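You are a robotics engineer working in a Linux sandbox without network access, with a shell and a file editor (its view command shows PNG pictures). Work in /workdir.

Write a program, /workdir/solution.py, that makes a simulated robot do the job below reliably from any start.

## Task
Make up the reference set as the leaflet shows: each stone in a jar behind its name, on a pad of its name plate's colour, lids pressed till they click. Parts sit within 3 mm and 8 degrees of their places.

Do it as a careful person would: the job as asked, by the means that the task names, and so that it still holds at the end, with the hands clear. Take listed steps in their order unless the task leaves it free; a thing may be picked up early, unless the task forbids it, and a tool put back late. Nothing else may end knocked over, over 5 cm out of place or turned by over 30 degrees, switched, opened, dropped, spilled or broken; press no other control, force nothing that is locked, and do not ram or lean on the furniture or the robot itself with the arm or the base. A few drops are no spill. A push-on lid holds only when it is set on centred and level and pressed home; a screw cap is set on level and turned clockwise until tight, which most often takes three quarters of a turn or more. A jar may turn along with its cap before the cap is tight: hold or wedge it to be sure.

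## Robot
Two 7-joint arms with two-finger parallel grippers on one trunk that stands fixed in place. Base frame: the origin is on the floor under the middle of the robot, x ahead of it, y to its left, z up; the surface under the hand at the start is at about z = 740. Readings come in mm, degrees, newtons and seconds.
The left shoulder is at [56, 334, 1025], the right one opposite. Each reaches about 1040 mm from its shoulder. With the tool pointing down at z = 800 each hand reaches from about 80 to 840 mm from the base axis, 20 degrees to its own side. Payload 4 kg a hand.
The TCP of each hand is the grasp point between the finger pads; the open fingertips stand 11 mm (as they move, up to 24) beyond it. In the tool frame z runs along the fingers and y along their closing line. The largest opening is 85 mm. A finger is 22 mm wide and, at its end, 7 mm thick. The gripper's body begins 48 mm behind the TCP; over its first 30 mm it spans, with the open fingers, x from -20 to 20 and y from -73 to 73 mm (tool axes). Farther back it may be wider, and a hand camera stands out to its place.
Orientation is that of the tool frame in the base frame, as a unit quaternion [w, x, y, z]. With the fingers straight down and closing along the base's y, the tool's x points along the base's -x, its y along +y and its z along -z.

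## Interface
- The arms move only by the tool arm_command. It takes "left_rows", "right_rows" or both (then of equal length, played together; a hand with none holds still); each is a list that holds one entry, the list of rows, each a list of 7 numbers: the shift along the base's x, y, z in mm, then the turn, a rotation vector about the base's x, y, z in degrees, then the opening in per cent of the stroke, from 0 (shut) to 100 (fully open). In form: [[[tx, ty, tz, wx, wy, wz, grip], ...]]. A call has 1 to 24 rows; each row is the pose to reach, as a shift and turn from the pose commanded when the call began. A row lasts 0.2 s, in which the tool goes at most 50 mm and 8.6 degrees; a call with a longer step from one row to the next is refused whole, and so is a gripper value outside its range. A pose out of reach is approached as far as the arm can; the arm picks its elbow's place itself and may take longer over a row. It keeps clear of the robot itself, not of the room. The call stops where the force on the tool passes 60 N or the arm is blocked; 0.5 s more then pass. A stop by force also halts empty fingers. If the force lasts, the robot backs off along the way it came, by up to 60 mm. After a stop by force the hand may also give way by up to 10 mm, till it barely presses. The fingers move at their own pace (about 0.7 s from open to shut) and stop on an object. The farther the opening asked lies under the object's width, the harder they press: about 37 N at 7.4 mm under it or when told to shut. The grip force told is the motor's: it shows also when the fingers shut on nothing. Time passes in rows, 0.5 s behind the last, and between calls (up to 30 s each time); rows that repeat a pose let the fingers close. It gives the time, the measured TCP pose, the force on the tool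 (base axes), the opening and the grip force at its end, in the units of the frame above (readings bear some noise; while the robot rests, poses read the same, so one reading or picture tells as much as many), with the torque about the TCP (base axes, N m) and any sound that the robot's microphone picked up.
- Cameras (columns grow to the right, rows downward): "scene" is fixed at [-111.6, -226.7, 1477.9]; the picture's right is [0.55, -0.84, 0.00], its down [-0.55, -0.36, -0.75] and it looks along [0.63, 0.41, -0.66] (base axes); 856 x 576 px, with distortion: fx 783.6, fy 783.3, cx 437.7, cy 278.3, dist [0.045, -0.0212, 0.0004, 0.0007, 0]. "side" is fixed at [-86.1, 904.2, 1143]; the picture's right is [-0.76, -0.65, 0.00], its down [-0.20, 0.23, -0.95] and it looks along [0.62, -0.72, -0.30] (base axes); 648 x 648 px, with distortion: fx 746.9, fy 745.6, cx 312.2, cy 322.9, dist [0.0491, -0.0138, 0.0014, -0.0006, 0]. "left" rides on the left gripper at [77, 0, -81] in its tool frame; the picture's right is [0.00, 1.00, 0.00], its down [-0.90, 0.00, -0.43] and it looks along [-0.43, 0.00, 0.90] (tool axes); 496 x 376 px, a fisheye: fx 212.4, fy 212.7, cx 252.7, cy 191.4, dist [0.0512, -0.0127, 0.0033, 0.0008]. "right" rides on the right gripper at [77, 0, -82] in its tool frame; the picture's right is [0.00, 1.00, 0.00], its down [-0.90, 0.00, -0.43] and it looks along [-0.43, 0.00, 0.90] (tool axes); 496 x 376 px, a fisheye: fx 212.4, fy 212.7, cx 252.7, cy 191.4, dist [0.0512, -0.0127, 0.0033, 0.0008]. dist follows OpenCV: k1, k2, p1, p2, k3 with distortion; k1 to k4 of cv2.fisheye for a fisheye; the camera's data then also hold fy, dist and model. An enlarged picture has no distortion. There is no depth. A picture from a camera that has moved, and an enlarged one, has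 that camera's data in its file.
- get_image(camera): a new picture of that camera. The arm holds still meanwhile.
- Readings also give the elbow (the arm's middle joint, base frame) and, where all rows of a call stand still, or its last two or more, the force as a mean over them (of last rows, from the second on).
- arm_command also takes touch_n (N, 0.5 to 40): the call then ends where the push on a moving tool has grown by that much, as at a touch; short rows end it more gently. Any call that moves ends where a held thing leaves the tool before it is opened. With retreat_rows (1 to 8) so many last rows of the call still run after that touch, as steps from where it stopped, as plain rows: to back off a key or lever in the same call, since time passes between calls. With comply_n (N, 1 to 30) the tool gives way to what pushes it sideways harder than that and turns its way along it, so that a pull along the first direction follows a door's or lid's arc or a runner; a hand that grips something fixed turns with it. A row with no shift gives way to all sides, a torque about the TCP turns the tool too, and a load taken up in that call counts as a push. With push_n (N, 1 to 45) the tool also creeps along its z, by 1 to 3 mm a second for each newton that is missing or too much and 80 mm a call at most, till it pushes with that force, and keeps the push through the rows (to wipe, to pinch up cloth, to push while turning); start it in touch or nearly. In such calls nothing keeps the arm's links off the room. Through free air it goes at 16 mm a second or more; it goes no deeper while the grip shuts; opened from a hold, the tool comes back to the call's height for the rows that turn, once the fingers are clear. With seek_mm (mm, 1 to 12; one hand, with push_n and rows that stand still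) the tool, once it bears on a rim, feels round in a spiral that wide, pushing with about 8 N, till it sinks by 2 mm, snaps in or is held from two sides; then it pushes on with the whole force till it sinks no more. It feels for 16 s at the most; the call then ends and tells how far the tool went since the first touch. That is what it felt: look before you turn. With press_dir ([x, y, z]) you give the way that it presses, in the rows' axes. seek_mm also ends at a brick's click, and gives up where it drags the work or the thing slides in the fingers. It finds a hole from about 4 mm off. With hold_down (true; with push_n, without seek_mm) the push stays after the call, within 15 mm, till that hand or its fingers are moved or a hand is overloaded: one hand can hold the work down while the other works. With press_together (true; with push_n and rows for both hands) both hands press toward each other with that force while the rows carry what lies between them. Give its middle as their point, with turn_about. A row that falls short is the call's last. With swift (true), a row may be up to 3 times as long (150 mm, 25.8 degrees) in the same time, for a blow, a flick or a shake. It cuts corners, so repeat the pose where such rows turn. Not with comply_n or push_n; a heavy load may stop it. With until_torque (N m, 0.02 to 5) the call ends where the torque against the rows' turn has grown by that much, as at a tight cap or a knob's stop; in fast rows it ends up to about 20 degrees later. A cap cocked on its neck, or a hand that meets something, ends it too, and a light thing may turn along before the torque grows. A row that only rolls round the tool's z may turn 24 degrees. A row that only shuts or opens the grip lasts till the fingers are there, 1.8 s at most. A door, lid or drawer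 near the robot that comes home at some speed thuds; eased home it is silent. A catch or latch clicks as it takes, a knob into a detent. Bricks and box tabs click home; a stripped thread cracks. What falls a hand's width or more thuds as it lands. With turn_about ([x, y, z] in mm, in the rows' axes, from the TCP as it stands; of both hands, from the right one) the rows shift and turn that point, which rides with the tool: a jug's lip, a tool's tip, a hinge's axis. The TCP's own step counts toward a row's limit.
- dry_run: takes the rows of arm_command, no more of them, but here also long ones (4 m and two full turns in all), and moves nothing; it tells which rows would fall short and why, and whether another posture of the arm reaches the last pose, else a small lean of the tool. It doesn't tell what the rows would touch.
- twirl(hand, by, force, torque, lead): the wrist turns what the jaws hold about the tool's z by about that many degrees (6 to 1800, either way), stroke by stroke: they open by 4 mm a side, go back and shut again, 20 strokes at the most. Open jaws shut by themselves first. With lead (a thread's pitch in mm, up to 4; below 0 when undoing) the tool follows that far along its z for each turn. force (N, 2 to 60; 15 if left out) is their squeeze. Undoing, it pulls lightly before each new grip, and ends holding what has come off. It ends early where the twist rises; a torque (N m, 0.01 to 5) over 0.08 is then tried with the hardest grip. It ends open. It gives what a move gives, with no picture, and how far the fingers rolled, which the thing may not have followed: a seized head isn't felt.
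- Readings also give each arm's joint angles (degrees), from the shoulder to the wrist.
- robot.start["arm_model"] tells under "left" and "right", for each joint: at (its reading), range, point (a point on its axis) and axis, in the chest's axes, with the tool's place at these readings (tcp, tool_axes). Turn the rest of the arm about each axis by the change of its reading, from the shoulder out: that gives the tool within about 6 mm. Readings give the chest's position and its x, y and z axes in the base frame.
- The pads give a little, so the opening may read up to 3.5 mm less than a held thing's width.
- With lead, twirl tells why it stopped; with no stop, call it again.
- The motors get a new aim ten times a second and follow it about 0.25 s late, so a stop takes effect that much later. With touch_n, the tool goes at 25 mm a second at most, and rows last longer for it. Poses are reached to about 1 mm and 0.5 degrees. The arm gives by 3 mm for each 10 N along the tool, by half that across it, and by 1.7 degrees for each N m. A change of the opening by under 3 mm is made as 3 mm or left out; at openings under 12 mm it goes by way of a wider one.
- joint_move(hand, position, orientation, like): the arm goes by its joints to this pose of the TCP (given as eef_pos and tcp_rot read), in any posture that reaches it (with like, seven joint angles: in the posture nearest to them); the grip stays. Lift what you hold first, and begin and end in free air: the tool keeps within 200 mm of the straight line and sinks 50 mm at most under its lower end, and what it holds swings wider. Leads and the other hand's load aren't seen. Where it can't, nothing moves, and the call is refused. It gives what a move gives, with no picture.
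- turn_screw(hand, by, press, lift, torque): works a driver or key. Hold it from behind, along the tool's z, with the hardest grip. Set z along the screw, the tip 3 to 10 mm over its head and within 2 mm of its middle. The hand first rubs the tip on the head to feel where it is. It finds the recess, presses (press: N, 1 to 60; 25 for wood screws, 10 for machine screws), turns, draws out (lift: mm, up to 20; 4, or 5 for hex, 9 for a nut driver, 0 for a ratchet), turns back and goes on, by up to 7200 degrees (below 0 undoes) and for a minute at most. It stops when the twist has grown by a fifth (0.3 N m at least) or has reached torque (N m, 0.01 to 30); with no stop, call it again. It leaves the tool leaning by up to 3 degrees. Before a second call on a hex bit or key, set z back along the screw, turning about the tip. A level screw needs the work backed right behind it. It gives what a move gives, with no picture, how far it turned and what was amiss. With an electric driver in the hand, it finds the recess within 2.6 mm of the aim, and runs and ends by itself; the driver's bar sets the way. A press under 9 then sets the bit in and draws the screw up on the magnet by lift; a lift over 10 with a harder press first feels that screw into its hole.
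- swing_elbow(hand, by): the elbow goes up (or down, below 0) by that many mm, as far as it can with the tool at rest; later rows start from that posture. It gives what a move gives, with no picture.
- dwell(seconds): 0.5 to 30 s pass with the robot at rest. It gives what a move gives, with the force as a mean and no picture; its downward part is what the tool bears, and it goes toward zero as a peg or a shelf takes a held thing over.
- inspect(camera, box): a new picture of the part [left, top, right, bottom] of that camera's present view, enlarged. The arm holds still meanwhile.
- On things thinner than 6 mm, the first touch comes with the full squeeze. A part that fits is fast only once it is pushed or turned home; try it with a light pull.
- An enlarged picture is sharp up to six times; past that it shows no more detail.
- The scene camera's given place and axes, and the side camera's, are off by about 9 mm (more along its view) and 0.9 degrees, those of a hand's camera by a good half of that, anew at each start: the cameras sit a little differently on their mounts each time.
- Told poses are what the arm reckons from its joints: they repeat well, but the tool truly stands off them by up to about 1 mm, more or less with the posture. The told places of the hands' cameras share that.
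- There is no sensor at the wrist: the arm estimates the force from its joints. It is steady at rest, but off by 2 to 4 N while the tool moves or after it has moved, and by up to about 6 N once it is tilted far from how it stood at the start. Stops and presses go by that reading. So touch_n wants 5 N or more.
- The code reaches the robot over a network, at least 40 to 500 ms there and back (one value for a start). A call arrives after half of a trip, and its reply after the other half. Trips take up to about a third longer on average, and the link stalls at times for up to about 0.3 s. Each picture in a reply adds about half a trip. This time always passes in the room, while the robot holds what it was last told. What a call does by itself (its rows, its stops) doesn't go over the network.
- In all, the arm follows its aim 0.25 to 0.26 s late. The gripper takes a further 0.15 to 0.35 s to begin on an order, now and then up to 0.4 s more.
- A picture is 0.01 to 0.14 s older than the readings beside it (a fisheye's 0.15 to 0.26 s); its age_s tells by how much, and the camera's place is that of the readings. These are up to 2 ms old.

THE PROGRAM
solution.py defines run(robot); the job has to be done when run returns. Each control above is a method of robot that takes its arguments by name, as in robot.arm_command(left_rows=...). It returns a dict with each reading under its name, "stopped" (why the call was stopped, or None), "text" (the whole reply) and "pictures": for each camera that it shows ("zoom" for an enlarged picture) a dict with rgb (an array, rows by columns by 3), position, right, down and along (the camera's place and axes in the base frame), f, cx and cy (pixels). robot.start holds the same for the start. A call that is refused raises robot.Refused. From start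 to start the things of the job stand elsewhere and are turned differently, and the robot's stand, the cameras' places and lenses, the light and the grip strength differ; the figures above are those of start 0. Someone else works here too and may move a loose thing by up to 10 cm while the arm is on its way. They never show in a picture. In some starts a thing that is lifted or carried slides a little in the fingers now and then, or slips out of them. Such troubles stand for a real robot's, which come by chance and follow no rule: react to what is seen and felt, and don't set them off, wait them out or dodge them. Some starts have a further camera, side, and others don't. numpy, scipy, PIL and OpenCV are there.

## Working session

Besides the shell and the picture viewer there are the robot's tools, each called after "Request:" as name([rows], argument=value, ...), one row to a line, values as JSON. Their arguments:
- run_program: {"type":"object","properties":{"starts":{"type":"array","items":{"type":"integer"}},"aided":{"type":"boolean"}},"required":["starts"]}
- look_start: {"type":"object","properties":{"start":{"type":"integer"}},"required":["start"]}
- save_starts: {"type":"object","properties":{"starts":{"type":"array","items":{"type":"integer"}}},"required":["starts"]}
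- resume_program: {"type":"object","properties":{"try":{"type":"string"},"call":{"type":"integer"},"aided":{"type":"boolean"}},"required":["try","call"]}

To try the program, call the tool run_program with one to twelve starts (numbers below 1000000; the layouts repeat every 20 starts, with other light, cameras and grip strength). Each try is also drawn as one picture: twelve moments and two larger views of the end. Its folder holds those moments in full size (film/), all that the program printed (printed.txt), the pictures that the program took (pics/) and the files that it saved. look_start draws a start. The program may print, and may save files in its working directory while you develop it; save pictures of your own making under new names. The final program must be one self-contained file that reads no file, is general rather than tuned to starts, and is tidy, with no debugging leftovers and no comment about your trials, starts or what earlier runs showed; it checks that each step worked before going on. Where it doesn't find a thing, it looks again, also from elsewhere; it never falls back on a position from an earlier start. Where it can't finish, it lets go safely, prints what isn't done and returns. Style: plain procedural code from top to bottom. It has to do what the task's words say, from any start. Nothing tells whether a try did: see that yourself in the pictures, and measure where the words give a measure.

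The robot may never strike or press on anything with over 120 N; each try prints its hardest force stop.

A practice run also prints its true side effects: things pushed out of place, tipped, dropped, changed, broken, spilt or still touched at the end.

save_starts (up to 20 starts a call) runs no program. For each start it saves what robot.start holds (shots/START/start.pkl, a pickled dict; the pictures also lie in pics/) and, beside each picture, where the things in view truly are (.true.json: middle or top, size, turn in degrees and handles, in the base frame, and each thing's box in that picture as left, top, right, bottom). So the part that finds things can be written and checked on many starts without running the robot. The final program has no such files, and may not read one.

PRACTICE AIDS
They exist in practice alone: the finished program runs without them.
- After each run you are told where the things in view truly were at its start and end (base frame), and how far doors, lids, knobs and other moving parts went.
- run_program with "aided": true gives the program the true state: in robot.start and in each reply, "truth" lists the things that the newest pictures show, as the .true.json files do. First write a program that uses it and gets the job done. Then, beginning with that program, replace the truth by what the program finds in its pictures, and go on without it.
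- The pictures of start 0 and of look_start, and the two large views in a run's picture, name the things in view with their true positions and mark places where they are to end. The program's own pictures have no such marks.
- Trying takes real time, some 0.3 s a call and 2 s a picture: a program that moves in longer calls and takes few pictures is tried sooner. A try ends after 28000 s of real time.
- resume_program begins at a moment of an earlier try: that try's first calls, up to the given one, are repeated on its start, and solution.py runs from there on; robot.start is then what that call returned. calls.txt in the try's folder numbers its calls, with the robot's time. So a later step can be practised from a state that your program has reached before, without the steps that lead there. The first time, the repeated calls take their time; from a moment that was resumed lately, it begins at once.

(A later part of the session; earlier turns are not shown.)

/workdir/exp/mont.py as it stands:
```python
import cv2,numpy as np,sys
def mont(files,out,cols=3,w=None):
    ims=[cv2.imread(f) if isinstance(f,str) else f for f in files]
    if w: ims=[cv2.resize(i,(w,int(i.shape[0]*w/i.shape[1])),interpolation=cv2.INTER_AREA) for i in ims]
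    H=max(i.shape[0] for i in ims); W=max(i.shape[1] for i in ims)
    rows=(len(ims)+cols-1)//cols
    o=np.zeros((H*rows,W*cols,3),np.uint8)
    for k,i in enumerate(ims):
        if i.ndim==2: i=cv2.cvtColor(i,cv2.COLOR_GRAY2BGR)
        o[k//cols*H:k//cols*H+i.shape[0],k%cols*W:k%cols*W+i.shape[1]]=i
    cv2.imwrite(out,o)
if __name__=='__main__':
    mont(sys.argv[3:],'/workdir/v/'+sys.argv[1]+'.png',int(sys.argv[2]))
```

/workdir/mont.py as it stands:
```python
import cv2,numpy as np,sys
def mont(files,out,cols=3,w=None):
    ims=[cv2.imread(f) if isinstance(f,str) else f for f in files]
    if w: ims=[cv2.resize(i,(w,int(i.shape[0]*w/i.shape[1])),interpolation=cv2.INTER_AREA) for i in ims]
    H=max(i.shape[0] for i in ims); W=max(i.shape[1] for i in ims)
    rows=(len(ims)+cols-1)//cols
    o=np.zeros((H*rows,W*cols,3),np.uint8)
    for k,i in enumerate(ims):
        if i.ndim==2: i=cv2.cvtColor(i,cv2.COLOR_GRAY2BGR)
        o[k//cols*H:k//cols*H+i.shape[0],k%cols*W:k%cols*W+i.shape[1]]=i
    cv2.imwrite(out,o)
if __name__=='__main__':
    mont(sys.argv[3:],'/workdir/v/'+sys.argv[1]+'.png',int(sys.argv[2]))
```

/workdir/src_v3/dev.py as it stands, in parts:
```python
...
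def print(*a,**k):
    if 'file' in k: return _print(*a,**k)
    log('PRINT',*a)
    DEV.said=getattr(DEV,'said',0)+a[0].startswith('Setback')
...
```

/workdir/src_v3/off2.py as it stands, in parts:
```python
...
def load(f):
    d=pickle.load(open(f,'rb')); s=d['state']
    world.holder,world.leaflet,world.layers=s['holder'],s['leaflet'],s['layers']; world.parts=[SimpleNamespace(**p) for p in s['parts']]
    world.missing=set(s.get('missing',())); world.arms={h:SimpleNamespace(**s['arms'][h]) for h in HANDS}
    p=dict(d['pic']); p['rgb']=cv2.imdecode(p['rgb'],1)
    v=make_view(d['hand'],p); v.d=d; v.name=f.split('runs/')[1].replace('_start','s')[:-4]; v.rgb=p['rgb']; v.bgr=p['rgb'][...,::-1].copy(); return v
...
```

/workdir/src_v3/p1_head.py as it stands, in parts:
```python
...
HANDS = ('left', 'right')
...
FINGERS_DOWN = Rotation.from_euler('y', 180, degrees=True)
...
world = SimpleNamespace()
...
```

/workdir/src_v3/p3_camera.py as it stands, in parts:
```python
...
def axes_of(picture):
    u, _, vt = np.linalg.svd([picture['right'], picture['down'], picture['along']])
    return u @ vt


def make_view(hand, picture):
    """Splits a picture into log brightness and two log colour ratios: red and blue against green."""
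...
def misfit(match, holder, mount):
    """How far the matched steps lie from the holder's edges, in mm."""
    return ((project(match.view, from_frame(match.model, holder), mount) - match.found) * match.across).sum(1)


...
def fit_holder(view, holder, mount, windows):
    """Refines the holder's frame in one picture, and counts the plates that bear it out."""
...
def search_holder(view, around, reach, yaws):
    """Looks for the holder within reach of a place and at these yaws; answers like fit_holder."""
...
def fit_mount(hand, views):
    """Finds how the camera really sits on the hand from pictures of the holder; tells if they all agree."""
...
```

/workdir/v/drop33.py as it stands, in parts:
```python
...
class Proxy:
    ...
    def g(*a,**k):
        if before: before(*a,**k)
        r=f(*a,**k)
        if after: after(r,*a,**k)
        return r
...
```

```bash
cd /workdir; cat src/build.sh; cat src/dev.py; cat ev.sh; cat src/pm.py; cat src/off2.py; ls runs | tail -30; ls runs/047_start707; cat runs/047_start707/printed.txt
```

```text
#!/bin/bash
cd /workdir/src
if [ "$1" = final ]; then cat p[1-9]_*.py > ../solution.py; else cat p[1-9]_*.py dev.py > ../solution.py; fi
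if [ "$1" = drop ]; then (echo "DROP_RATE,DROP_ROWS,DROP_KINDS=$2,$3,'${4:-jar pad stone lid}'"; cat drop.py) >> ../solution.py; fi
python3 -m py_compile ../solution.py && wc -l ../solution.py
python3 -m pyflakes ../solution.py 2>/dev/null | head


# ================= dev wrapper
import pickle, time, sys, traceback
np.set_printoptions(suppress=True,linewidth=300,precision=2)
LOG=open('log.txt','w')
def log(*a): print(round(world.readings['time'],1),f'#{DEV.calls}',*a,file=LOG,flush=True)
DEV=SimpleNamespace(n=0,truth=[],J={h:[] for h in HANDS},calls=0,t0=time.process_time())
NAMES={'jar':'gem jar','white pad':'jar pad','black pad':'jar pad','lid':'jar lid'}
def tr(name,c,r=60):
    L=[t for t in DEV.truth if NAMES.get(name,name) in t['name'] and distance(t['centre'],c)<r]
    if not L: return None
    t=min(L,key=lambda t:distance(t['centre'],c)); return t['centre'],t['yaw'],t['tilt']
class Proxy:
    def __init__(s,r): s.r=r; s.start=r.start; s.Refused=r.Refused
    def __getattr__(s,n):
        def f(**k):
            DEV.calls+=1
            rep=getattr(s.r,n)(**k)
            if n=='inspect': DEV.truth=rep.get('truth') or []; DEV.pic=rep['pictures']['zoom']
            for a in HANDS:
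                if a+'_joint angles' in rep: DEV.J[a].append(rep[a+'_joint angles'])
            if n=='joint_move': log('joint move',k['hand'],rep[k['hand']+'_joint angles'],rep.get('stopped'))
            if 'seek_mm' in k: log('   SEEK',[l[:90] for l in rep['text'].split('\n') if 'first touch' in l])
            h=[l for l in rep['text'].split('\n') if l.startswith('heard')]
            if h: log('  ',h)
            if rep.get('stopped') and 'touch_n' not in k: log('   stopped',rep['stopped'][:110])
            return rep
        return f
def state(): return dict(missing=set(world.missing),chart=world.chart and np.packbits(world.chart.table),holder=world.holder,leaflet=world.leaflet,layers=list(world.layers),parts=[dict(vars(p)) for p in world.parts],arms={h:{k:v for k,v in vars(a).items() if k!='lens'} for h,a in world.arms.items()})
_look=look
def look(hand,centre,radius):
    v=_look(hand,centre,radius); DEV.n+=1
    f=sys._getframe(1); tag=f.f_code.co_name
    if tag in('look_at','scan'): tag=f.f_back.f_code.co_name
    p=dict(DEV.pic); p['rgb']=cv2.imencode('.png',p['rgb'])[1]
    pickle.dump(dict(pic=p,hand=hand,truth=DEV.truth,centre=centre,radius=radius,state=state(),call=DEV.calls),open(f'v{DEV.n:03d}_{tag}.pkl','wb'))
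    if tag in('look_round','see_seated') and world.missing: log('    truth',[(t['name'][:9],t['centre'],t['tilt']) for t in DEV.truth if any(NAMES.get(m,m) in t['name'] for m in world.missing) and distance(t['centre'],centre)<150])
    odd=[(t['name'],t['centre'],t['tilt']) for t in DEV.truth if t['tilt']>3]
    if odd and odd!=getattr(DEV,'odd',None): log('   TILTED',odd); DEV.odd=odd
    return v
def wrapf(name,before=None,after=None):
    f=globals()[name]
    def g(*a,**k):
        if before: before(*a,**k)
        r=f(*a,**k)
        if after: after(r,*a,**k)
        return r
    globals()[name]=g
def st(h): return f"h{height_of(h):.1f} gap {reading(h,'finger_gap')}/{reading(h,'finger_force')} F{reading(h,'ft_force')}"
def plist(): return ' '.join(f"{p.name[:3]}{p.place.round().astype(int).tolist()}{'?'*p.doubts}".replace(' ','') for p in sorted(world.parts,key=lambda p:p.name))
wrapf('put_in',lambda n,s:log('==',STEPS[n][s],s))
wrapf('sight',lambda h,p:log(' pick',h,p.name,p.place,p.doubts))
wrapf('grab',lambda h,p,b,t:log(' GRAB',h,p.name,p.place,b,t),lambda r,h,p,b,t:log(' grabbed',st(h)))
wrapf('turn_over',lambda h,q:log(' TURN',h,q))
wrapf('turning_spot',None,lambda r,h:log(' spot',h,r))
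wrapf('quarters_off',None,lambda r,h,p,n:log(f' QUARTERS v{DEV.n}',r,n,tr(n,p.place,20)))
wrapf('find_stray',None,lambda r,v,n,s,l:log(f' STRAY v{DEV.n}',n,r if r is None else (r,into_frame(r,world.holder),tr(n,r,30))))
wrapf('put_down',lambda h,p:log(' put_down',h,p))
wrapf('grip_in_slot',lambda h,n,f,s:log(' TAKE OUT',f))
wrapf('survey',lambda:log('survey',world.surveys))
wrapf('find_holder',None,lambda r,h,a:log('find_holder',h,a,r,world.holder,tr('holder',a,500)))
wrapf('calibrate',None,lambda r,h:log('calibrate',h,r,world.arms[h].mount,world.holder))
wrapf('feel_height',None,lambda r,h:log('table',h,round(world.arms[h].table,2)))
wrapf('get_ready',None,lambda r:log('ready',world.leaflet,len(world.parts),plist()))
wrapf('grip',None,lambda r,h,n,f,b:log(' grip',st(h),world.arms[h].held.offset))
wrapf('lower',None,lambda r,h,g:log(f'   lower short {r:.1f}',st(h)))
wrapf('check_hold',None,lambda r,h:log(' hold',world.arms[h].held.offset,st(h)))
wrapf('measure',None,lambda r,v,k,p,b,l=0:log(f'   measure v{DEV.n}',r if r is None else (r-[*p[:2],0]),f'score {DEV.score:.2f}',(lambda t:t and (np.array(t[0])-[*p[:2],740+b+k.height/2],t[1],t[2]))(tr([n for n in KINDS if KINDS[n] is k][0],p))))
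wrapf('measure_seated',None,lambda r,v,k,s:log(f'   seated v{DEV.n}',r if r is None else (r-[*slot_place(s),0]),f'score {DEV.score:.2f}',(lambda t:t and (np.array(t[0])-[*slot_place(s),740+k.seat+k.height/2],t[1],t[2]))(tr([n for n in KINDS if KINDS[n] is k][0],slot_place(s)))))
wrapf('fit_rings',None,lambda r,*a:setattr(DEV,'score',r[1]))
wrapf('fit_stone',None,lambda r,*a,**k:(setattr(DEV,'score',r[1]),k and log(f'   UNDER v{DEV.n}',r[0] if r[0] is None else (r[0][:2]-a[2],round(askew(a[1],r[0]),1)),round(r[1],2))))
wrapf('fit_holder',None,lambda r,v,h,*a:setattr(DEV,'hf',(r.plates,r.holder-h)))
wrapf('holder_in_place',None,lambda r,h,s:log(f'   holder v{DEV.n}',r,*DEV.hf))
wrapf('recover',lambda:any(a.held or height_of(h)<85 for h,a in world.arms.items()) and log(' recover',*[(h,a.pose,a.held and a.held.name) for h,a in world.arms.items() if not parked(h)]))
wrapf('press_lid',None,lambda r,h,s:log(' pressed',r))
wrapf('look_round',None,lambda r,h,p:log(f' look_round v{DEV.n}',p,plist()))
_print=print
def print(*a,**k):
    if 'file' in k: return _print(*a,**k)
    log('PRINT',*a)
    DEV.said=getattr(DEV,'said',0)+a[0].startswith('Setback')
_run=run
def run(robot):
    try: _run(Proxy(robot))
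    except Exception:
        log('CRASH',traceback.format_exc()); raise
    _print(world.layers,'setbacks',DEV.said)
    log('joints',*[(np.min(DEV.J[h],0),np.max(DEV.J[h],0)) for h in HANDS])
    log('end cpu',round(time.process_time()-DEV.t0))
_go=go
def go(hand,goal):
    try: _go(hand,goal)
    except Setback:
        log('   GO FAILED',hand,goal,world.arms[hand].pose,reading(hand,'joint angles'),[l[:200] for l in world.readings['text'].split('\n') if not l.startswith(('left_','right_','chest','time'))]); raise
def restore(robot,f):
    begin(Proxy(robot) if 'left' in robot.start.get('pictures',{}) and 'right' in robot.start['pictures'] else Lensed(robot))
    s=pickle.load(open(f,'rb'))['state']
    world.missing=set(s.get('missing',()))
    world.holder,world.leaflet,world.layers=s['holder'],s['leaflet'],s['layers']; world.parts=[SimpleNamespace(**p) for p in s['parts']]
    for h in HANDS: vars(world.arms[h]).update(s['arms'][h])
    if s.get('chart') is not None: world.chart=SimpleNamespace(grid=level_grid((600,100),700,4,0),table=np.unpackbits(s['chart'])[:351*351].reshape(351,351)>0)
def Lensed(robot):
    p=Proxy(robot); r=robot.dwell(seconds=.5); p.start=dict(r); p.start['pictures']={h:robot.get_image(camera=h)['pictures'][h] for h in HANDS}; return p
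#!/bin/bash
for d in /workdir/runs/$1_start${4:-*}; do echo "#### ${d##*/} $(grep -h 'end cpu' $d/log.txt | cut -d' ' -f1,2)"; grep -E "CRASH|Error|calibrate.*False|Setback|LANDED|STRAY|QUARTERS v[0-9]* [12]|QUARTERS.* [1-9][0-9]+\)|GRAB|JOINT|SEEK|thud|TAKE|survey [1-9]|not done|holder v.*False|pressed False|passed its" $d/log.txt | grep -v "injected drop" | sed 's/^[0-9.]* //; s/PRINT Setback//; s/array//g; s/np.float64//g; s/\.0\b//g; s/\.[0-9][0-9]*//g; s/  */ /g; s/the //g' | cut -c1-${2:-110} | awk '{k=$0; sub(/^[^ ]* /,"",k); if(k==p){n++}else{print}; p=k}' | head -${3:-14}; done
import sys,glob,cv2,json,numpy as np
sys.path.insert(0,'/workdir')
from mont import mont
d,a,b=sys.argv[1],int(sys.argv[2]),int(sys.argv[3]); cols=int(sys.argv[4]) if len(sys.argv)>4 else 6; w=1560//cols
F=sorted(((int(f.split('/')[-1].split('_')[0]),f) for f in glob.glob(f'/workdir/runs/{d}/pics/*_zoom.png')))
ims=[]
for n,f in F:
    if a<=n<=b:
        im=cv2.imread(f); s=w/max(im.shape[:2]); im=cv2.resize(im,None,fx=s,fy=s,interpolation=cv2.INTER_AREA); j=json.load(open(f[:-3]+'json'))
        cv2.putText(im,f"{n} {np.round(j['position']).astype(int).tolist()}",(2,14),0,.45,(0,255,255),1); ims.append(im)
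print(len(ims)); mont(ims,'/workdir/v/a.png',cols)
import glob,pickle,time,sys,os
for f in sorted(glob.glob('/workdir/src/p[1-9]_*.py')): exec(compile(open(f).read(),f,'exec'))
sys.path.insert(0,'/workdir')
from mont import mont
np.set_printoptions(suppress=True,linewidth=250,precision=2)
def load(f):
    d=pickle.load(open(f,'rb')); s=d['state']
    world.holder,world.leaflet,world.layers=s['holder'],s['leaflet'],s['layers']; world.parts=[SimpleNamespace(**p) for p in s['parts']]
    world.missing=set(s.get('missing',())); world.arms={h:SimpleNamespace(**s['arms'][h]) for h in HANDS}
    p=dict(d['pic']); p['rgb']=cv2.imdecode(p['rgb'],1)
    v=make_view(d['hand'],p); v.d=d; v.name=f.split('runs/')[1].replace('_start','s')[:-4]; v.rgb=p['rgb']; v.bgr=p['rgb'][...,::-1].copy(); return v
def V(run,start,n): return load(glob.glob(f'/workdir/runs/{run:03d}_start{start}/v{n:03d}_*.pkl')[0])
def files(runs,tag): return sorted(f for r in runs for f in glob.glob(f'/workdir/runs/{r:03d}_*/v*_{tag}.pkl'))
NAMES={'jar':'gem jar','white pad':'jar pad','black pad':'jar pad','lid':'jar lid'}
def tr(v,kind,c=None):
    L=[t for t in v.d['truth'] if NAMES.get(kind,kind) in t['name']]
    if not L: return None
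    if c is None: return L[0]
    return min(L,key=lambda t:np.linalg.norm((np.array(t['centre'])-[0,0,740])[:len(c)]-c))
def th(v):
    t=tr(v,'holder'); return None if t is None else np.r_[t['centre'][:2],t['yaw']]
def show(L,cols=4,w=400,out='a'):
    ims=[]
    for v in L:
        if isinstance(v,tuple): v=V(*v)
        im=v.bgr.copy(); cv2.putText(im,v.name,(4,18),0,.55,(0,255,255),1); ims.append(im)
    mont(ims,f'/workdir/v/{out}.png',cols,w)
040_start347
040_start368
040_start389
041_start305
042_start305
043_start410
043_start431
043_start452
043_start473
043_start494
043_start515
043_start536
043_start557
043_start578
043_start599
044_start242
044_start410
044_start473
045_start410
046_start410
047_start610
047_start633
047_start645
047_start662
047_start683
047_start707
047_start729
047_start751
047_start776
047_start798
calls.txt
film
film.png
pics
printed.txt
solution.py
Setback: the left hand was stopped: stopped in row 19 (left hand): the held thing left the tool; the commanded pose is now the measured one
Setback: no lapis is in sight and in reach
Setback: no lapis is in sight and in reach
Setback: no lapis is in sight and in reach
Setback: no lapis is in sight and in reach
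Setback: no lapis is in sight and in reach
Setback: no lapis is in sight and in reach
Setback: no lapis is in sight and in reach
Setback: no lapis is in sight and in reach
Setback: no lapis is in sight and in reach
Setback: no lapis is in sight and in reach
Setback: no lapis is in sight and in reach
Setback: no lapis is in sight and in reach
Setback: no lapis is in sight and in reach
JADE: not done, lacks lid
AMBER: not done, lacks lid
LAPIS: not done, lacks lapis, lid
AGATE: not done, lacks lid
```

```bash
cd /workdir; cat runs/047_start776/printed.txt | sort | uniq -c; grep -n "" runs/047_start707/calls.txt | sed -n '1,3p'; grep -n -i "left the tool\|row 19" runs/047_start707/calls.txt | head; cd src; ./build.sh
```

```text
      1 AGATE: not done, lacks jar, black pad, agate, lid
      1 AMBER: not done, lacks jar, black pad, amber, lid
      1 JADE: not done, lacks jar, white pad, jade, lid
      1 LAPIS: not done, lacks jar, white pad, lapis, lid
     48 Setback: the fingers did not get a steady hold of the jar
      2 Setback: the jar is no longer in the hand
      4 Setback: the jar is not in its place
      1 Setback: the jar would not go into its place
      1 Setback: the left hand was stopped: stopped in row 11 (left hand): the force on the tool passed its limit at 60 N (the readings are from after the stop); the commanded pose is now the measured one
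1:1 1.2 s arm_command
2:2 3.5 s arm_command
3:3 20.6 s joint_move
1670 ../solution.py
```

Request:
run_program(starts=[776,707])

```text
start 776: the program ran to its end; ended at 930 s after 516 calls; force stops 0; side effects: none; picture: runs/048_start776/film.png
truly, at the start (base frame, mm): jar holder middle [442.0, 102.0, 752.0], turned 4.0 degrees; gem jar middle [480.0, 222.0, 751.0], turned -76.0 degrees; jar pad middle [619.0, 172.0, 751.0], turned -70.0 degrees; jade stone middle [494.0, -57.0, 746.0], turned -88.0 degrees; gem jar middle [493.0, 392.0, 751.0], turned -44.0 degrees; jar pad middle [696.0, 151.0, 751.0], turned -116.0 degrees; amber stone middle [539.0, -113.0, 746.0], turned -83.0 degrees; gem jar middle [629.0, 284.0, 751.0], turned -110.0 degrees; jar pad middle [677.0, 21.0, 751.0], turned -109.0 degrees; lapis stone middle [636.0, -142.0, 745.0], turned -15.0 degrees; gem jar middle [683.0, 391.0, 751.0], turned -116.0 degrees; jar pad middle [682.0, 93.0, 751.0], turned -109.0 degrees; agate stone middle [634.0, -182.0, 746.0], turned -25.0 degrees; jar lid middle [403.0, -201.0, 752.0], turned 40.0 degrees; jar lid middle [526.0, -236.0, 752.0], turned -64.0 degrees; jar lid middle [682.0, -244.0, 752.0], turned 132.0 degrees
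truly, at the end (base frame, mm): jar holder middle [442.0, 102.0, 752.0], turned 4.0 degrees; gem jar middle [540.0, 119.0, 767.0], turned -91.0 degrees; jar pad middle [343.0, 104.0, 771.0], turned 25.0 degrees; jade stone middle [343.0, 104.0, 784.0], turned 4.0 degrees; gem jar middle [343.0, 105.0, 767.0], turned 50.0 degrees; jar pad middle [540.0, 119.0, 771.0], turned -121.0 degrees; amber stone middle [409.0, 110.0, 784.0], turned 2.0 degrees; gem jar middle [409.0, 110.0, 767.0], turned -97.0 degrees; jar pad middle [475.0, 115.0, 771.0], turned 177.0 degrees; lapis stone middle [475.0, 115.0, 783.0], turned 91.0 degrees; gem jar middle [474.0, 115.0, 767.0], turned 149.0 degrees; jar pad middle [409.0, 110.0, 771.0], turned -97.0 degrees; agate stone middle [540.0, 120.0, 784.0], turned 4.0 degrees; jar lid middle [540.0, 119.0, 784.0], turned 65.0 degrees; jar lid middle [343.0, 105.0, 784.0], turned 121.0 degrees; jar lid middle [409.0, 110.0, 784.0], turned 126.0 degrees
[4, 4, 4, 4] setbacks 2

start 707: the program ran to its end; ended at 724 s after 493 calls; force stops 0; side effects: none; picture: runs/048_start707/film.png
truly, at the start (base frame, mm): jar holder middle [373.0, 182.0, 752.0], turned -171.0 degrees; gem jar middle [393.0, 343.0, 751.0], turned -108.0 degrees; jar pad middle [581.0, 135.0, 751.0], turned -120.0 degrees; jade stone middle [616.0, -36.0, 746.0], turned -107.0 degrees; gem jar middle [472.0, 383.0, 751.0], turned -77.0 degrees; jar pad middle [553.0, 245.0, 751.0], turned -86.0 degrees; amber stone middle [442.0, 77.0, 746.0], turned -46.0 degrees; gem jar middle [581.0, 330.0, 751.0], turned -87.0 degrees; jar pad middle [632.0, 78.0, 751.0], turned -76.0 degrees; lapis stone middle [470.0, 2.0, 745.0], turned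 -9.0 degrees; gem jar middle [561.0, 394.0, 751.0], turned -82.0 degrees; jar pad middle [610.0, 197.0, 751.0], turned -47.0 degrees; agate stone middle [349.0, -15.0, 746.0], turned 12.0 degrees; jar lid middle [483.0, -195.0, 752.0], turned -87.0 degrees; jar lid middle [570.0, -244.0, 752.0], turned -109.0 degrees; jar lid middle [656.0, -150.0, 752.0], turned -60.0 degrees
truly, at the end (base frame, mm): jar holder middle [373.0, 182.0, 752.0], turned -171.0 degrees; gem jar middle [473.0, 188.0, 767.0], turned -148.0 degrees; jar pad middle [473.0, 188.0, 771.0], turned -125.0 degrees; jade stone middle [474.0, 187.0, 784.0], turned -170.0 degrees; gem jar middle [407.0, 177.0, 767.0], turned -108.0 degrees; jar pad middle [407.0, 177.0, 771.0], turned -101.0 degrees; amber stone middle [407.0, 177.0, 784.0], turned -172.0 degrees; gem jar middle [342.0, 168.0, 767.0], turned 61.0 degrees; jar pad middle [342.0, 167.0, 771.0], turned 106.0 degrees; lapis stone middle [342.0, 167.0, 783.0], turned -147.0 degrees; gem jar middle [277.0, 158.0, 767.0], turned -93.0 degrees; jar pad middle [278.0, 157.0, 771.0], turned -62.0 degrees; agate stone middle [277.0, 157.0, 784.0], turned 9.0 degrees; jar lid middle [277.0, 158.0, 784.0], turned -88.0 degrees; jar lid middle [407.0, 177.0, 784.0], turned -110.0 degrees; jar lid middle [473.0, 188.0, 784.0], turned -41.0 degrees
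[4, 4, 4, 4] setbacks 0
```

```bash
cd /workdir; ./ev.sh 048; head -20 runs/048_start776/log.txt | cut -c1-250; cp final_v3.py solution.py; sed -n '20,100p' runs/047_start776/calls.txt | tr '\n' ';'
```

```text
#### 048_start707 723.5 #493
#### 048_start776 930.1 #516
#138 : fingers did not get a steady hold of jar
#173 : jar is not where it was seen
9.4 #5 joint move right [-24.9, 20.2, -7.2, 84.8, 2.5, 75.4, 163.5] None
12.3 #5 survey 0
45.9 #25 find_holder left [444. 108.   0.] True [441.59 100.98   3.89] None
81.9 #46 calibrate left True [ 1.53  1.32 -3.98 -0.71 -0.14  0.47] [441.42 102.12   4.38]
92.7 #50    lower short 11.6 h48.8 gap 0.0/17.1 F[0.3, 0.8, -0.5]
94.4 #51 table left 740.0
140.0 #74 calibrate right True [-5.01 -3.87 -4.36 -0.21  0.32  0.44] [442.18 102.29   4.44]
150.6 #78    lower short 11.7 h48.9 gap 0.0/25.6 F[-1.5, 0.4, 0.6]
152.4 #79 table right 740.0
152.4 #79 ready [761.03  33.65   4.  ] 15 aga[632,-179] amb[537,-111] bla[682,94] bla[696,152] jad[493,-57] jar[492,392] jar[628,282] jar[682,390] jar[478,222] lap[634,-141] lid[403,-201] lid[526,-236] lid[683,-244] lid[591,-12] whi[620,170]
152.4 #79 == jar 0
152.4 #79  pick left jar [491.68 391.6 ] 0
163.5 #82 joint move right [-24.6, 20.1, -7.0, 85.0, 2.6, 75.2, 163.5] None
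175.1 #88    measure v27 [0.39 0.49 0.  ] score 0.41 None
180.3 #90    lower short 0.4 h31.4 gap 59.2/0.0 F[0.8, 1.7, 0.2]
184.3 #92  grip h31.5 gap 44.8/25.4 F[0.8, 1.7, 0.4] [-0.15  0.  ]
189.8 #95    holder v28 True 3 [-0.95 -0.05 -0.05]
189.8 #96    measure v29 [-0.3 -0.1  0. ] score 0.33 None
189.8 #96  hold [0.14 0.28] h68.3 gap 44.8/25.6 F[0.7, 0.8, -1.7]
195.1 #98    lower short 1.8 h47.3 gap 44.8/25.6 F[-0.1, 1.4, 0.5]
20 37.7 s inspect;21 40.2 s arm_command;22 40.7 s inspect;23 43.6 s arm_command;24 45.4 s arm_command;25 45.8 s inspect;26 48.6 s arm_command;27 50.1 s arm_command;28 50.6 s inspect;29 52.8 s arm_command;30 54.5 s arm_command;31 55.0 s inspect;32 58.8 s arm_command;33 59.3 s inspect;34 61.3 s arm_command;35 63.5 s arm_command;36 64.0 s inspect;37 67.8 s arm_command;38 68.2 s inspect;39 70.4 s arm_command;40 72.3 s arm_command;41 72.8 s inspect;42 76.4 s arm_command;43 76.9 s inspect;44 78.9 s arm_command;45 81.0 s arm_command;46 81.5 s inspect;47 85.2 s arm_command;48 87.4 s arm_command;49 90.2 s arm_command;50 91.6 s arm_command;51 93.4 s arm_command;52 95.9 s arm_command;53 100.9 s arm_command;54 105.5 s arm_command;55 107.4 s arm_command;56 107.9 s inspect;57 110.1 s arm_command;58 112.1 s arm_command;59 112.5 s inspect;60 116.3 s arm_command;61 116.8 s inspect;62 118.8 s arm_command;63 121.0 s arm_command;64 121.5 s inspect;65 125.3 s arm_command;66 125.7 s inspect;67 128.0 s arm_command;68 130.0 s arm_command;69 130.5 s inspect;70 134.1 s arm_command;71 134.6 s inspect;72 136.8 s arm_command;73 139.0 s arm_command;74 139.4 s inspect;75 145.2 s arm_command;76 147.4 s arm_command;77 150.3 s arm_command;78 151.9 s arm_command;79 153.6 s arm_command;80 159.2 s arm_command;81 164.2 s arm_command;82 167.0 s joint_move;83 169.3 s arm_command;84 171.0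 s arm_command;85 171.5 s inspect;86 173.9 s arm_command;87 176.0 s arm_command;88 176.5 s inspect;89 178.4 s arm_command;90 181.4 s arm_command;91 183.6 s arm_command;92 185.1 s arm_command;93 186.7 s arm_command;94 190.5 s arm_command;95 190.9 s inspect;96 191.7 s inspect;97 193.6 s arm_command;98 195.3 s arm_command;99 196.7 s arm_command;100 214.3 s arm_command;
```

```bash
cd /workdir; ls runs/047_start776/pics | grep zoom.png | sort -n | head -50 | tr '\n' ' '; echo; cat runs/047_start776/pics/$(ls runs/047_start776/pics | grep zoom.json | head -1); echo; ls runs/047_start776/pics | head -12
```

```text
009_zoom.png 012_zoom.png 014_zoom.png 017_zoom.png 021_zoom.png 023_zoom.png 026_zoom.png 028_zoom.png 032_zoom.png 036_zoom.png 039_zoom.png 042_zoom.png 045_zoom.png 048_zoom.png 052_zoom.png 055_zoom.png 058_zoom.png 073_zoom.png 076_zoom.png 079_zoom.png 082_zoom.png 085_zoom.png 088_zoom.png 091_zoom.png 094_zoom.png 108_zoom.png 112_zoom.png 120_zoom.png 121_zoom.png 131_zoom.png 132_zoom.png 142_zoom.png 143_zoom.png 147_zoom.png 152_zoom.png 153_zoom.png 154_zoom.png 155_zoom.png 158_zoom.png 161_zoom.png 162_zoom.png 164_zoom.png 165_zoom.png 168_zoom.png 172_zoom.png 174_zoom.png 175_zoom.png 193_zoom.png 194_zoom.png 195_zoom.png 
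{"position": [395.0, -244.9, 1111.0], "right": [0.0604, 0.9982, -0.0031], "down": [0.9014, -0.0532, 0.4296], "along": [0.4287, -0.0288, -0.903], "f": 326.0, "cx": 249.9, "cy": 426.8, "age_s": 0.225}
000_left.json
000_left.png
000_right.json
000_right.png
000_scene.json
000_scene.png
000_side.json
000_side.png
009_zoom.json
009_zoom.png
012_zoom.json
012_zoom.png
```

```bash
cd /workdir; cat > src/off3.py <<'EOF'
# offline replay from a final build's pictures
import json
exec(open('/workdir/src/off2.py').read())
def setup(run):
    world.arms={}
    for h in HANDS:
        j=json.load(open(f'/workdir/runs/{run}/pics/000_{h}.json'))
        axes=axes_of(j)
        eye_axes=np.array([[0,1,0],[-0.9026,0,-0.4305],[-0.4305,0,0.9026]])
        eye_axes=axes_of(dict(right=eye_axes[0],down=eye_axes[1],along=eye_axes[2]))
        world.arms[h]=SimpleNamespace(table=740.,mount=np.zeros(6),calibrated=False,eye=eye_axes@np.array([77,0,-81.5]),eye_axes=eye_axes,table_colour=None,pose=None)
    world.leaflet=None; world.parts=[]; world.layers=[0]*4; world.missing=set()
def P(run,n,hand):
    j=json.load(open(f'/workdir/runs/{run}/pics/{n:03d}_zoom.json')); j['rgb']=cv2.imread(f'/workdir/runs/{run}/pics/{n:03d}_zoom.png')[...,::-1]
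    arm=world.arms[hand]; axes=axes_of(j)
    R=Rotation.from_matrix(axes.T@arm.eye_axes)
    arm.pose=np.r_[np.array(j['position'])-arm.eye@axes,(R*FINGERS_DOWN.inv()).as_euler('ZYX',degrees=True)]
    v=make_view(hand,j); v.name=str(n); v.rgb=j['rgb']; v.bgr=j['rgb'][...,::-1].copy(); return v
EOF
cat > src/t34.py <<'EOF'
exec(open('/workdir/src/off3.py').read())
run='047_start776'; setup(run)
world.leaflet=np.array([761.03,33.65,4.]); world.holder=np.array([441.59,100.98,3.89])
L=[P(run,n,'left') for n in (36,39,42,45,48,52,55,58)]
print(fit_mount('left',L),world.arms['left'].mount,world.holder)
R=[P(run,n,'right') for n in (73,76,79,82,85,88,91,94)]
for v in R:
    f=search_holder(v,world.holder,30,world.holder[2:]); g=search_holder(v,world.holder,120,range(0,360,3)); print(v.name,f.plates,f.holder,g.plates,g.holder)
print(fit_mount('right',R),world.arms['right'].mount,world.holder)
for n in (108,112,120,121,131,132,142,143,147,152,153,154,155):
    v=P(run,n,'left'); f=fit_holder(v,world.holder,world.arms['left'].mount,(4,2,1)); g=search_holder(v,world.holder,120,range(0,360,3))
    print(n,v.pose,f.plates,f.holder,len(f.match.model),(np.abs(misfit(f.match, world.holder, world.arms['left'].mount)) < 1.2).sum() if len(f.match.model) else 0,g.plates,g.holder)
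EOF
python3 src/t34.py
```

```text
True [ 1.32  1.3  -4.05 -0.69 -0.1   0.45] [441.67 101.59   4.35]
73 0 [-17.84  95.8    4.39] 4 [389.77 140.75   4.13]
76 0 [426.35  87.83  -0.19] 4 [390.21 140.34   4.14]
79 2 [405.04 147.75   5.42] 4 [395.18 135.64   4.16]
82 3 [412.5  137.29   4.15] 4 [395.14 135.43   4.15]
85 3 [408.85 131.07   4.14] 4 [391.1  129.67   4.14]
88 3 [408.52 131.13   4.  ] 4 [391.55 129.45   4.17]
91 0 [452.18 123.27   4.16] 3 [384.46 132.68   4.21]
94 2 [412.07 142.55   3.71] 4 [384.61 132.56   4.17]
True [-4.8  -2.43 -3.64 -0.23  0.29  0.39] [407.29 136.     4.38]
108 [550.75 440.79 949.17  40.19   0.1    0.18] 0 [407.29 136.     4.38] 0 0 0 [517.29 236.    15.  ]
112 [492.06 391.29 829.29  40.2   -0.14  -0.22] 0 [407.29 136.     4.38] 0 0 0 [425.29 256.    75.  ]
120 [306.49 137.6  807.15 134.21  -0.11   0.01] 2 [404.76 134.65   4.34] 162 113 3 [386.76 133.28   4.34]
121 [306.6  137.59 807.24 134.21  -0.1    0.01] 0 [407.11 135.18   4.49] 40 40 0 [5048.21 4425.35   41.91]
131 [304.79 137.31 806.99 134.61  -0.21  -0.08] 2 [404.71 134.8    4.34] 166 130 3 [386.71 133.43   4.34]
132 [304.8  137.31 806.98 134.61  -0.21  -0.08] 0 [406.78 135.12   4.43] 46 43 0 [338.26 117.05 200.28]
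142 [305.52 137.22 807.51 134.45  -0.    -0.24] 2 [404.78 134.66   4.33] 160 116 3 [386.81 133.3    4.33]
143 [305.53 137.21 807.6  134.45   0.    -0.24] 0 [406.86 135.05   4.44] 40 39 0 [369.58 213.39  33.1 ]
147 [308.72 131.94 788.39 134.1    0.08   0.07] 1 [406.44 134.71   4.35] 153 89 3 [386.64 133.19   4.35]
152 [286.87 212.18 843.77 104.5    0.17   0.08] 2 [404.59 134.84   4.32] 266 227 2 [368.64 132.13   4.32]
153 [286.85 212.18 843.77 104.51   0.17   0.09] 1 [404.56 134.84   4.3 ] 58 48 0 [353.81  40.51 279.79]
154 [286.85 212.17 843.77 104.51   0.17   0.09] 2 [404.63 134.82   4.32] 268 226 2 [368.65 132.1    4.33]
155 [286.86 212.17 843.77 104.51   0.17   0.08] 1 [404.52 134.81   4.28] 60 50 0 [353.85  40.49 279.84]
```

```bash
cd /workdir; for f in runs/*/log.txt; do if ! grep -q "injected drop" $f; then grep -H -B6 -A7 "stopped.*held thing left" $f | grep -E "grip h|held thing left|truth|==" | sed 's/runs\///; s/\/log.txt//' | cut -c1-190 | grep -v PRINT; fi; done | head -90; cat src/throw.py | head -40
```

```text
011_start8-191.2 == white pad 0 left [624.  47.]
011_start8:209.1 SETBACK the left hand was stopped: stopped in row 4 (left hand): the held thing left the tool; the commanded pose is now the measured one (array([623.8,  47.3, 825. ,  27.9,
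011_start8-216.5 == white pad 0 left [634.  23.]
011_start8-219.5 == white pad 0 left [634.  23.]
011_start8-219.5 == black pad 1 left [627. 103.]
011_start8-263.9 == black pad 3 left [621. 241.]
011_start8:277.4 SETBACK the left hand was stopped: stopped in row 4 (left hand): the held thing left the tool; the commanded pose is now the measured one (array([621.2, 240.9, 830. ,  11.9,
011_start8-284.8 == black pad 3 left [621. 241.]
011_start9-259.3 == black pad 3 left [633. 210.]
011_start9:271.7 SETBACK the left hand was stopped: stopped in row 3 (left hand): the held thing left the tool; the commanded pose is now the measured one (array([632.8, 209.8, 827.3,   6. ,
011_start9-279.1 == black pad 3 left [633. 210.]
013_start0:249.6 #129    stopped stopped in row 11 (left hand): the held thing left the tool; the commanded pose is now the measured one
013_start0-256.5 #132 == jar 0
013_start0-270.1 #140 == jar 0
013_start0-914.6 #511  grip h33.9 gap 44.4/32.6 F[0.1, 0.6, 0.9] [0.34 0.   0.  ]
013_start0:930.7 #522    stopped stopped in row 5 (left hand): the held thing left the tool; the commanded pose is now the measured one
013_start0-933.1 #522 == jar 3
013_start0-1001.9 #553  grip h34.0 gap 44.4/32.1 F[0.4, 1.7, -0.3] [0.16 0.   0.  ]
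013_start1:916.0 #681    stopped stopped in row 6 (left hand): the held thing left the tool; the commanded pose is now the measured one
013_start1-921.6 #685 == jade 0
013_start1-947.5 #704 == amber 1
017_start1-145.4 #100 == jar 1
017_start1-159.2 #109  grip h33.5 gap 44.7/22.7 F[-0.5, -1.4, 0.9] [-0.21  0.    0.  ]
017_start1:160.6 #111    stopped stopped in row 5 (left hand): the held thing left the tool; the commanded pose is now the measured one
017_start1:162.2 #111    GO FAILED left [520.99 107.56 823.3   19.06   0.     0.  ] [531.8  212.5  823.    27.07   0.14  -0.08] [-10.0, 45.7, -39.4, 94.9, 34.8, 52.4, 110.1] ["left joints al
017_start1-166.3 #115 == jar 1
017_start1-177.3 #123  grip h33.9 gap 45.1/26.2 F[-0.1, -1.0, 1.0] [0.21 0.   0.  ]
017_start15-263.3 #190 == black pad 1
017_start15:276.3 #200    stopped stopped in row 3 (left hand): the held thing left the tool; the commanded pose is now the measured one
017_start15-278.2 #200  grip h34.7 gap 28.4/2.9 F[-2.2, 2.5, -0.3] [-0.12  0.    0.  ]
017_start15:278.2 #201    stopped stopped in row 4 (left hand): the held thing left the tool; the commanded pose is now the measured one
017_start15:279.5 #201    GO FAILED left [639.2  152.1  828.5   49.8    0.1    0.05] [638.6  152.5  828.2   49.8    0.1    0.05] [23.1, 51.7, 13.0, 67.2, -11.5, 62.5, 120.7] ["left joints al
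017_start15-283.6 #205 == black pad 1
017_start15:294.2 #214    stopped stopped in row 3 (left hand): the held thing left the tool; the commanded pose is now the measured one
017_start15-300.6 #218 == black pad 1
017_start15:311.2 #227    stopped stopped in row 3 (left hand): the held thing left the tool; the commanded pose is now the measured one
017_start15-313.1 #227  grip h35.7 gap 29.2/5.5 F[0.8, 2.2, -1.2] [0.22 0.   0.  ]
017_start15:313.1 #228    stopped stopped in row 4 (left hand): the held thing left the tool; the commanded pose is now the measured one
017_start15:314.3 #228    GO FAILED left [637.9  228.1  829.5   49.9    0.1   -0.21] [637.9  228.7  830.1   49.9   -0.01  -0.26] [14.7, 48.8, 9.6, 72.5, -8.6, 59.2, 126.2] ["left joints allo
017_start15-322.6 #235 == black pad 1
017_start15:333.4 #244    stopped stopped in row 3 (left hand): the held thing left the tool; the commanded pose is now the measured one
017_start15-335.2 #244  grip h34.9 gap 28.4/1.9 F[-1.8, 1.4, -0.3] [-0.  0.  0.]
017_start15-343.6 #250 == black pad 1
017_start15-433.5 #311 == black pad 3
017_start15:446.5 #321    stopped stopped in row 3 (left hand): the held thing left the tool; the commanded pose is now the measured one
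017_start15-448.3 #321  grip h35.3 gap 28.0/9.4 F[-0.4, 1.7, 0.0] [0.39 0.   0.  ]
017_start17-311.8 #205 == white pad 2
017_start17:326.5 #215    stopped stopped in row 3 (left hand): the held thing left the tool; the commanded pose is now the measured one
017_start17-328.5 #215  grip h34.8 gap 30.4/1.8 F[-0.9, 0.0, -0.5] [0.36 0.   0.  ]
017_start17:328.5 #216    stopped stopped in row 4 (left hand): the held thing left the tool; the commanded pose is now the measured one
017_start17:329.9 #216    GO FAILED left [658.8  236.   828.8   60.    -0.06   0.1 ] [658.9 236.2 829.4  60.    0.    0. ] [-3.4, 54.6, -26.8, 65.9, 24.0, 64.6, 96.3] ["left joints allow a t
017_start17-334.4 #220 == white pad 2
017_start17-348.0 #229  grip h35.9 gap 27.5/3.1 F[-0.6, 0.4, 2.4] [-0.33  0.    0.  ]
017_start17-361.1 #240 == black pad 3
017_start17:376.1 #250    stopped stopped in row 3 (left hand): the held thing left the tool; the commanded pose is now the measured one
017_start17-384.5 #255 == black pad 3
017_start17-396.8 #263  grip h35.7 gap 28.0/3.3 F[-1.1, 0.1, -0.1] [-0.03  0.    0.  ]
017_start17-451.7 #297 == black pad 3
017_start17:465.0 #307    stopped stopped in row 3 (left hand): the held thing left the tool; the commanded pose is now the measured one
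017_start17-466.4 #307  grip h35.5 gap 30.7/2.3 F[-0.4, -0.8, 0.3] [-0.12  0.    0.  ]
017_start17:466.4 #308    stopped stopped in row 4 (left hand): the held thing left the tool; the commanded pose is now the measured one
017_start17:468.2 #308    GO FAILED left [507.9  231.8  829.5   50.05   0.1    0.05] [507.9  232.2  829.8   50.05   0.05  -0.1 ] [-6.6, 39.0, -28.7, 100.8, 24.6, 46.4, 95.9] ["left joints al
017_start17-472.8 #312 == black pad 3
017_start17-485.1 #320  grip h35.3 gap 28.0/3.6 F[-1.0, -0.1, 0.8] [-0.38  0.    0.  ]
017_start17-539.0 #354 == black pad 3
017_start17:551.9 #364    stopped stopped in row 3 (left hand): the held thing left the tool; the commanded pose is now the measured one
017_start17-553.8 #364  grip h35.5 gap 28.5/2.5 F[-0.7, -0.4, 0.6] [-0.51  0.    0.  ]
017_start17:553.8 #365    stopped stopped in row 4 (left hand): the held thing left the tool; the commanded pose is now the measured one
017_start17:555.5 #365    GO FAILED left [508.2  232.6  829.5   49.8   -0.11  -0.3 ] [507.9  233.   829.5   49.8    0.14  -0.31] [-6.5, 38.9, -28.1, 101.0, 23.8, 46.0, 97.2] ["left joints al
017_start17-560.0 #369 == black pad 3
017_start17-573.6 #378  grip h35.8 gap 27.5/3.6 F[-1.5, 1.0, -0.3] [-0.37  0.    0.  ]
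017_start17-695.9 #456 == black pad 3
017_start17:708.7 #466    stopped stopped in row 3 (left hand): the held thing left the tool; the commanded pose is now the measured one
017_start17-710.9 #466  grip h35.0 gap 28.5/2.6 F[-0.2, -0.8, 0.6] [-0.25  0.    0.  ]
017_start3-253.6 #162 == white pad 0
017_start3:268.4 #172    stopped stopped in row 3 (left hand): the held thing left the tool; the commanded pose is now the measured one
017_start3-270.9 #172  grip h35.3 gap 28.8/3.3 F[0.0, 1.1, 1.0] [-0.13  0.    0.  ]
017_start3:270.9 #173    stopped stopped in row 4 (left hand): the held thing left the tool; the commanded pose is now the measured one
017_start3:272.0 #173    GO FAILED left [725.7  148.9  826.3   40.13  -0.07  -0.15] [726.1  149.1  826.5   40.13  -0.21  -0.44] [12.6, 65.3, -9.2, 37.4, 8.5, 77.3, 121.6] ["left joints allow
017_start3-277.7 #177 == white pad 0
017_start3:290.3 #186    stopped stopped in row 3 (left hand): the held thing left the tool; the commanded pose is now the measured one
017_start3-292.5 #186  grip h35.4 gap 30.5/3.1 F[-0.4, 1.1, -0.1] [-0.25  0.    0.  ]
017_start3-331.4 #218 == white pad 2
017_start3:346.3 #228    stopped stopped in row 3 (left hand): the held thing left the tool; the commanded pose is now the measured one
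017_start3-354.0 #232 == white pad 2
017_start3-391.3 #252 == white pad 2
017_start3-432.3 #275 == white pad 2
017_start3:484.0 #305    stopped stopped in row 3 (left hand): the held thing left the tool; the commanded pose is now the measured one
017_start3-491.3 #309 == white pad 2
017_start3-661.7 #417 == black pad 3

# ================= practice only: lets parts fall over the holder and photographs the result
rng=np.random.default_rng(int(time.time()*1000)%2**31)
def holder_views(hand):
    out=[]
    for x in (-100,0,100):
        hover(hand,from_frame([x,0],world.holder),190,min((world.holder[2]+90,world.holder[2]-90),key=lambda y:abs(wrap(y-world.arms[hand].aim[3]))))
        out.append(look(hand,np.r_[from_frame([x/2,0],world.holder),25],150))
    return out
def throw(name,slot):
    hand=fetch(name,slot); arm=world.arms[hand]
    spot=from_frame([rng.uniform(-135,135),rng.uniform(-50,50)],world.holder)
    carry(hand,spot,best_yaw(hand,spot,100,40,0,10,None)); go(hand,at_height(hand,height_of(hand)+8))
    d=np.r_[heading(rng.uniform(0,360))*rng.uniform(3,15),0,0,0,0]
    arm.grip=100*(KINDS[name].width+4)/STROKE; command(hand,[arm.aim+d*i for i in (-1,0,1,2)]); arm.held=None
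    vs=holder_views(hand)
    log('THROWN',name,f'v{DEV.n}')
    for v in vs: note_parts(v)
    look_round(hand,arm.aim[:2]*.3+spot*.7)
def run(robot):
    begin(Proxy(robot)); persevere(2,get_ready)
    k=int(world.holder[0]*100)%6
    done={0:1,1:5,2:5,3:8,4:9,5:12}[k]
    jobs=[(n,s) for step in STEPS for s,n in enumerate(step)]
    for n,s in jobs[:done]: persevere(4,put_in,n,s)
    rest={0:['jar']*7+['lid']*4,1:['black pad','white pad']*4+['jade','amber','lapis','agate'],2:['black pad','white pad']*4+['lid']*4,3:['jade','amber','lapis','agate']*3,4:['amber','lapis','agate']*3+['lid']*4,5:['lid']*10}[k]
    for n in rest:
        if not any(p.name==n and not p.doubts for p in world.parts): continue
        if not persevere(1,throw,n,1): persevere(1,recover)
    _print(k)
```

```bash
cd /workdir; python3 - <<'EOF'
import glob,json
C=[l.split() for l in open('runs/047_start707/calls.txt')]
I=[c for c in C if c[3]=='inspect']
F=sorted((int(f.split('/')[-1].split('_')[0]),f) for f in glob.glob('runs/047_start707/pics/*_zoom.json'))
print(len(I),len(F),len(C))
for c,(n,f) in list(zip(I,F))[85:112]:
    j=json.load(open(f)); print(c[:2],n,j['position'],j['f'])
EOF
```

```text
543 543 1397
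['290', '435.5'] 329 [369.1, 62.1, 910.2] 1576.2
['292', '440.1'] 331 [497.2, 23.7, 910.3] 1553.2
['299', '452.8'] 339 [331.5, 166.5, 907.9] 310.6
['302', '455.9'] 342 [331.4, 166.5, 886.8] 257.2
['306', '460.3'] 346 [407.8, 178.5, 925.5] 247.8
['307', '460.5'] 347 [407.7, 178.5, 925.6] 949.9
['310', '464.6'] 350 [470.6, 4.0, 1030.2] 302.1
['313', '468.3'] 354 [395.2, -10.6, 910.8] 1602.9
['325', '488.4'] 366 [386.6, 109.4, 1030.6] 302.1
['328', '493.0'] 370 [342.2, 168.2, 925.6] 247.8
['329', '493.3'] 371 [342.3, 168.1, 925.6] 963.9
['331', '497.0'] 373 [342.5, 167.4, 925.0] 247.8
['332', '497.2'] 374 [342.5, 167.5, 925.1] 963.9
['335', '500.9'] 377 [472.0, 197.8, 1010.5] 260.9
['337', '502.8'] 379 [373.2, 182.2, 1010.8] 253.0
['340', '511.4'] 382 [274.8, 166.7, 1010.9] 266.3
['345', '524.5'] 388 [531.4, -334.2, 1110.8] 347.5
['347', '526.3'] 390 [628.2, -338.0, 1111.0] 345.4
['349', '529.2'] 392 [630.7, -10.8, 1111.0] 341.0
['351', '531.5'] 394 [455.2, -10.9, 1111.4] 344.3
['355', '543.3'] 398 [441.3, 615.1, 1110.5] 318.1
['357', '545.5'] 400 [615.2, 598.1, 1110.5] 312.0
['359', '548.4'] 403 [631.1, 234.5, 1110.6] 314.4
['361', '550.3'] 405 [514.8, 211.9, 1110.7] 313.2
['364', '556.2'] 408 [471.6, 198.8, 1011.4] 265.0
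['366', '558.7'] 410 [373.6, 182.2, 1010.6] 253.0
['369', '567.2'] 413 [275.2, 166.8, 1010.7] 264.6
```

```bash
cd /workdir; sed -n '313,326p' runs/047_start707/calls.txt; cat > solution.py <<'EOF'
import numpy as np, cv2
def run(robot):
    print(robot.start['text'][:1500])
    for i in range(24):
        r=robot.get_image(camera='scene')
        print(r['time'],[(t['centre'],t['tilt']) for t in r.get('truth',[]) if 'lapis' in t['name']])
EOF
```

```text
313 468.3 s inspect
314 469.9 s arm_command
315 472.1 s arm_command
316 473.8 s arm_command
317 475.0 s arm_command
318 476.4 s arm_command
319 480.7 s arm_command
320 481.9 s arm_command
321 483.6 s arm_command
322 484.8 s arm_command
323 486.4 s arm_command
324 488.3 s arm_command
325 488.4 s inspect
326 491.1 s arm_command
```

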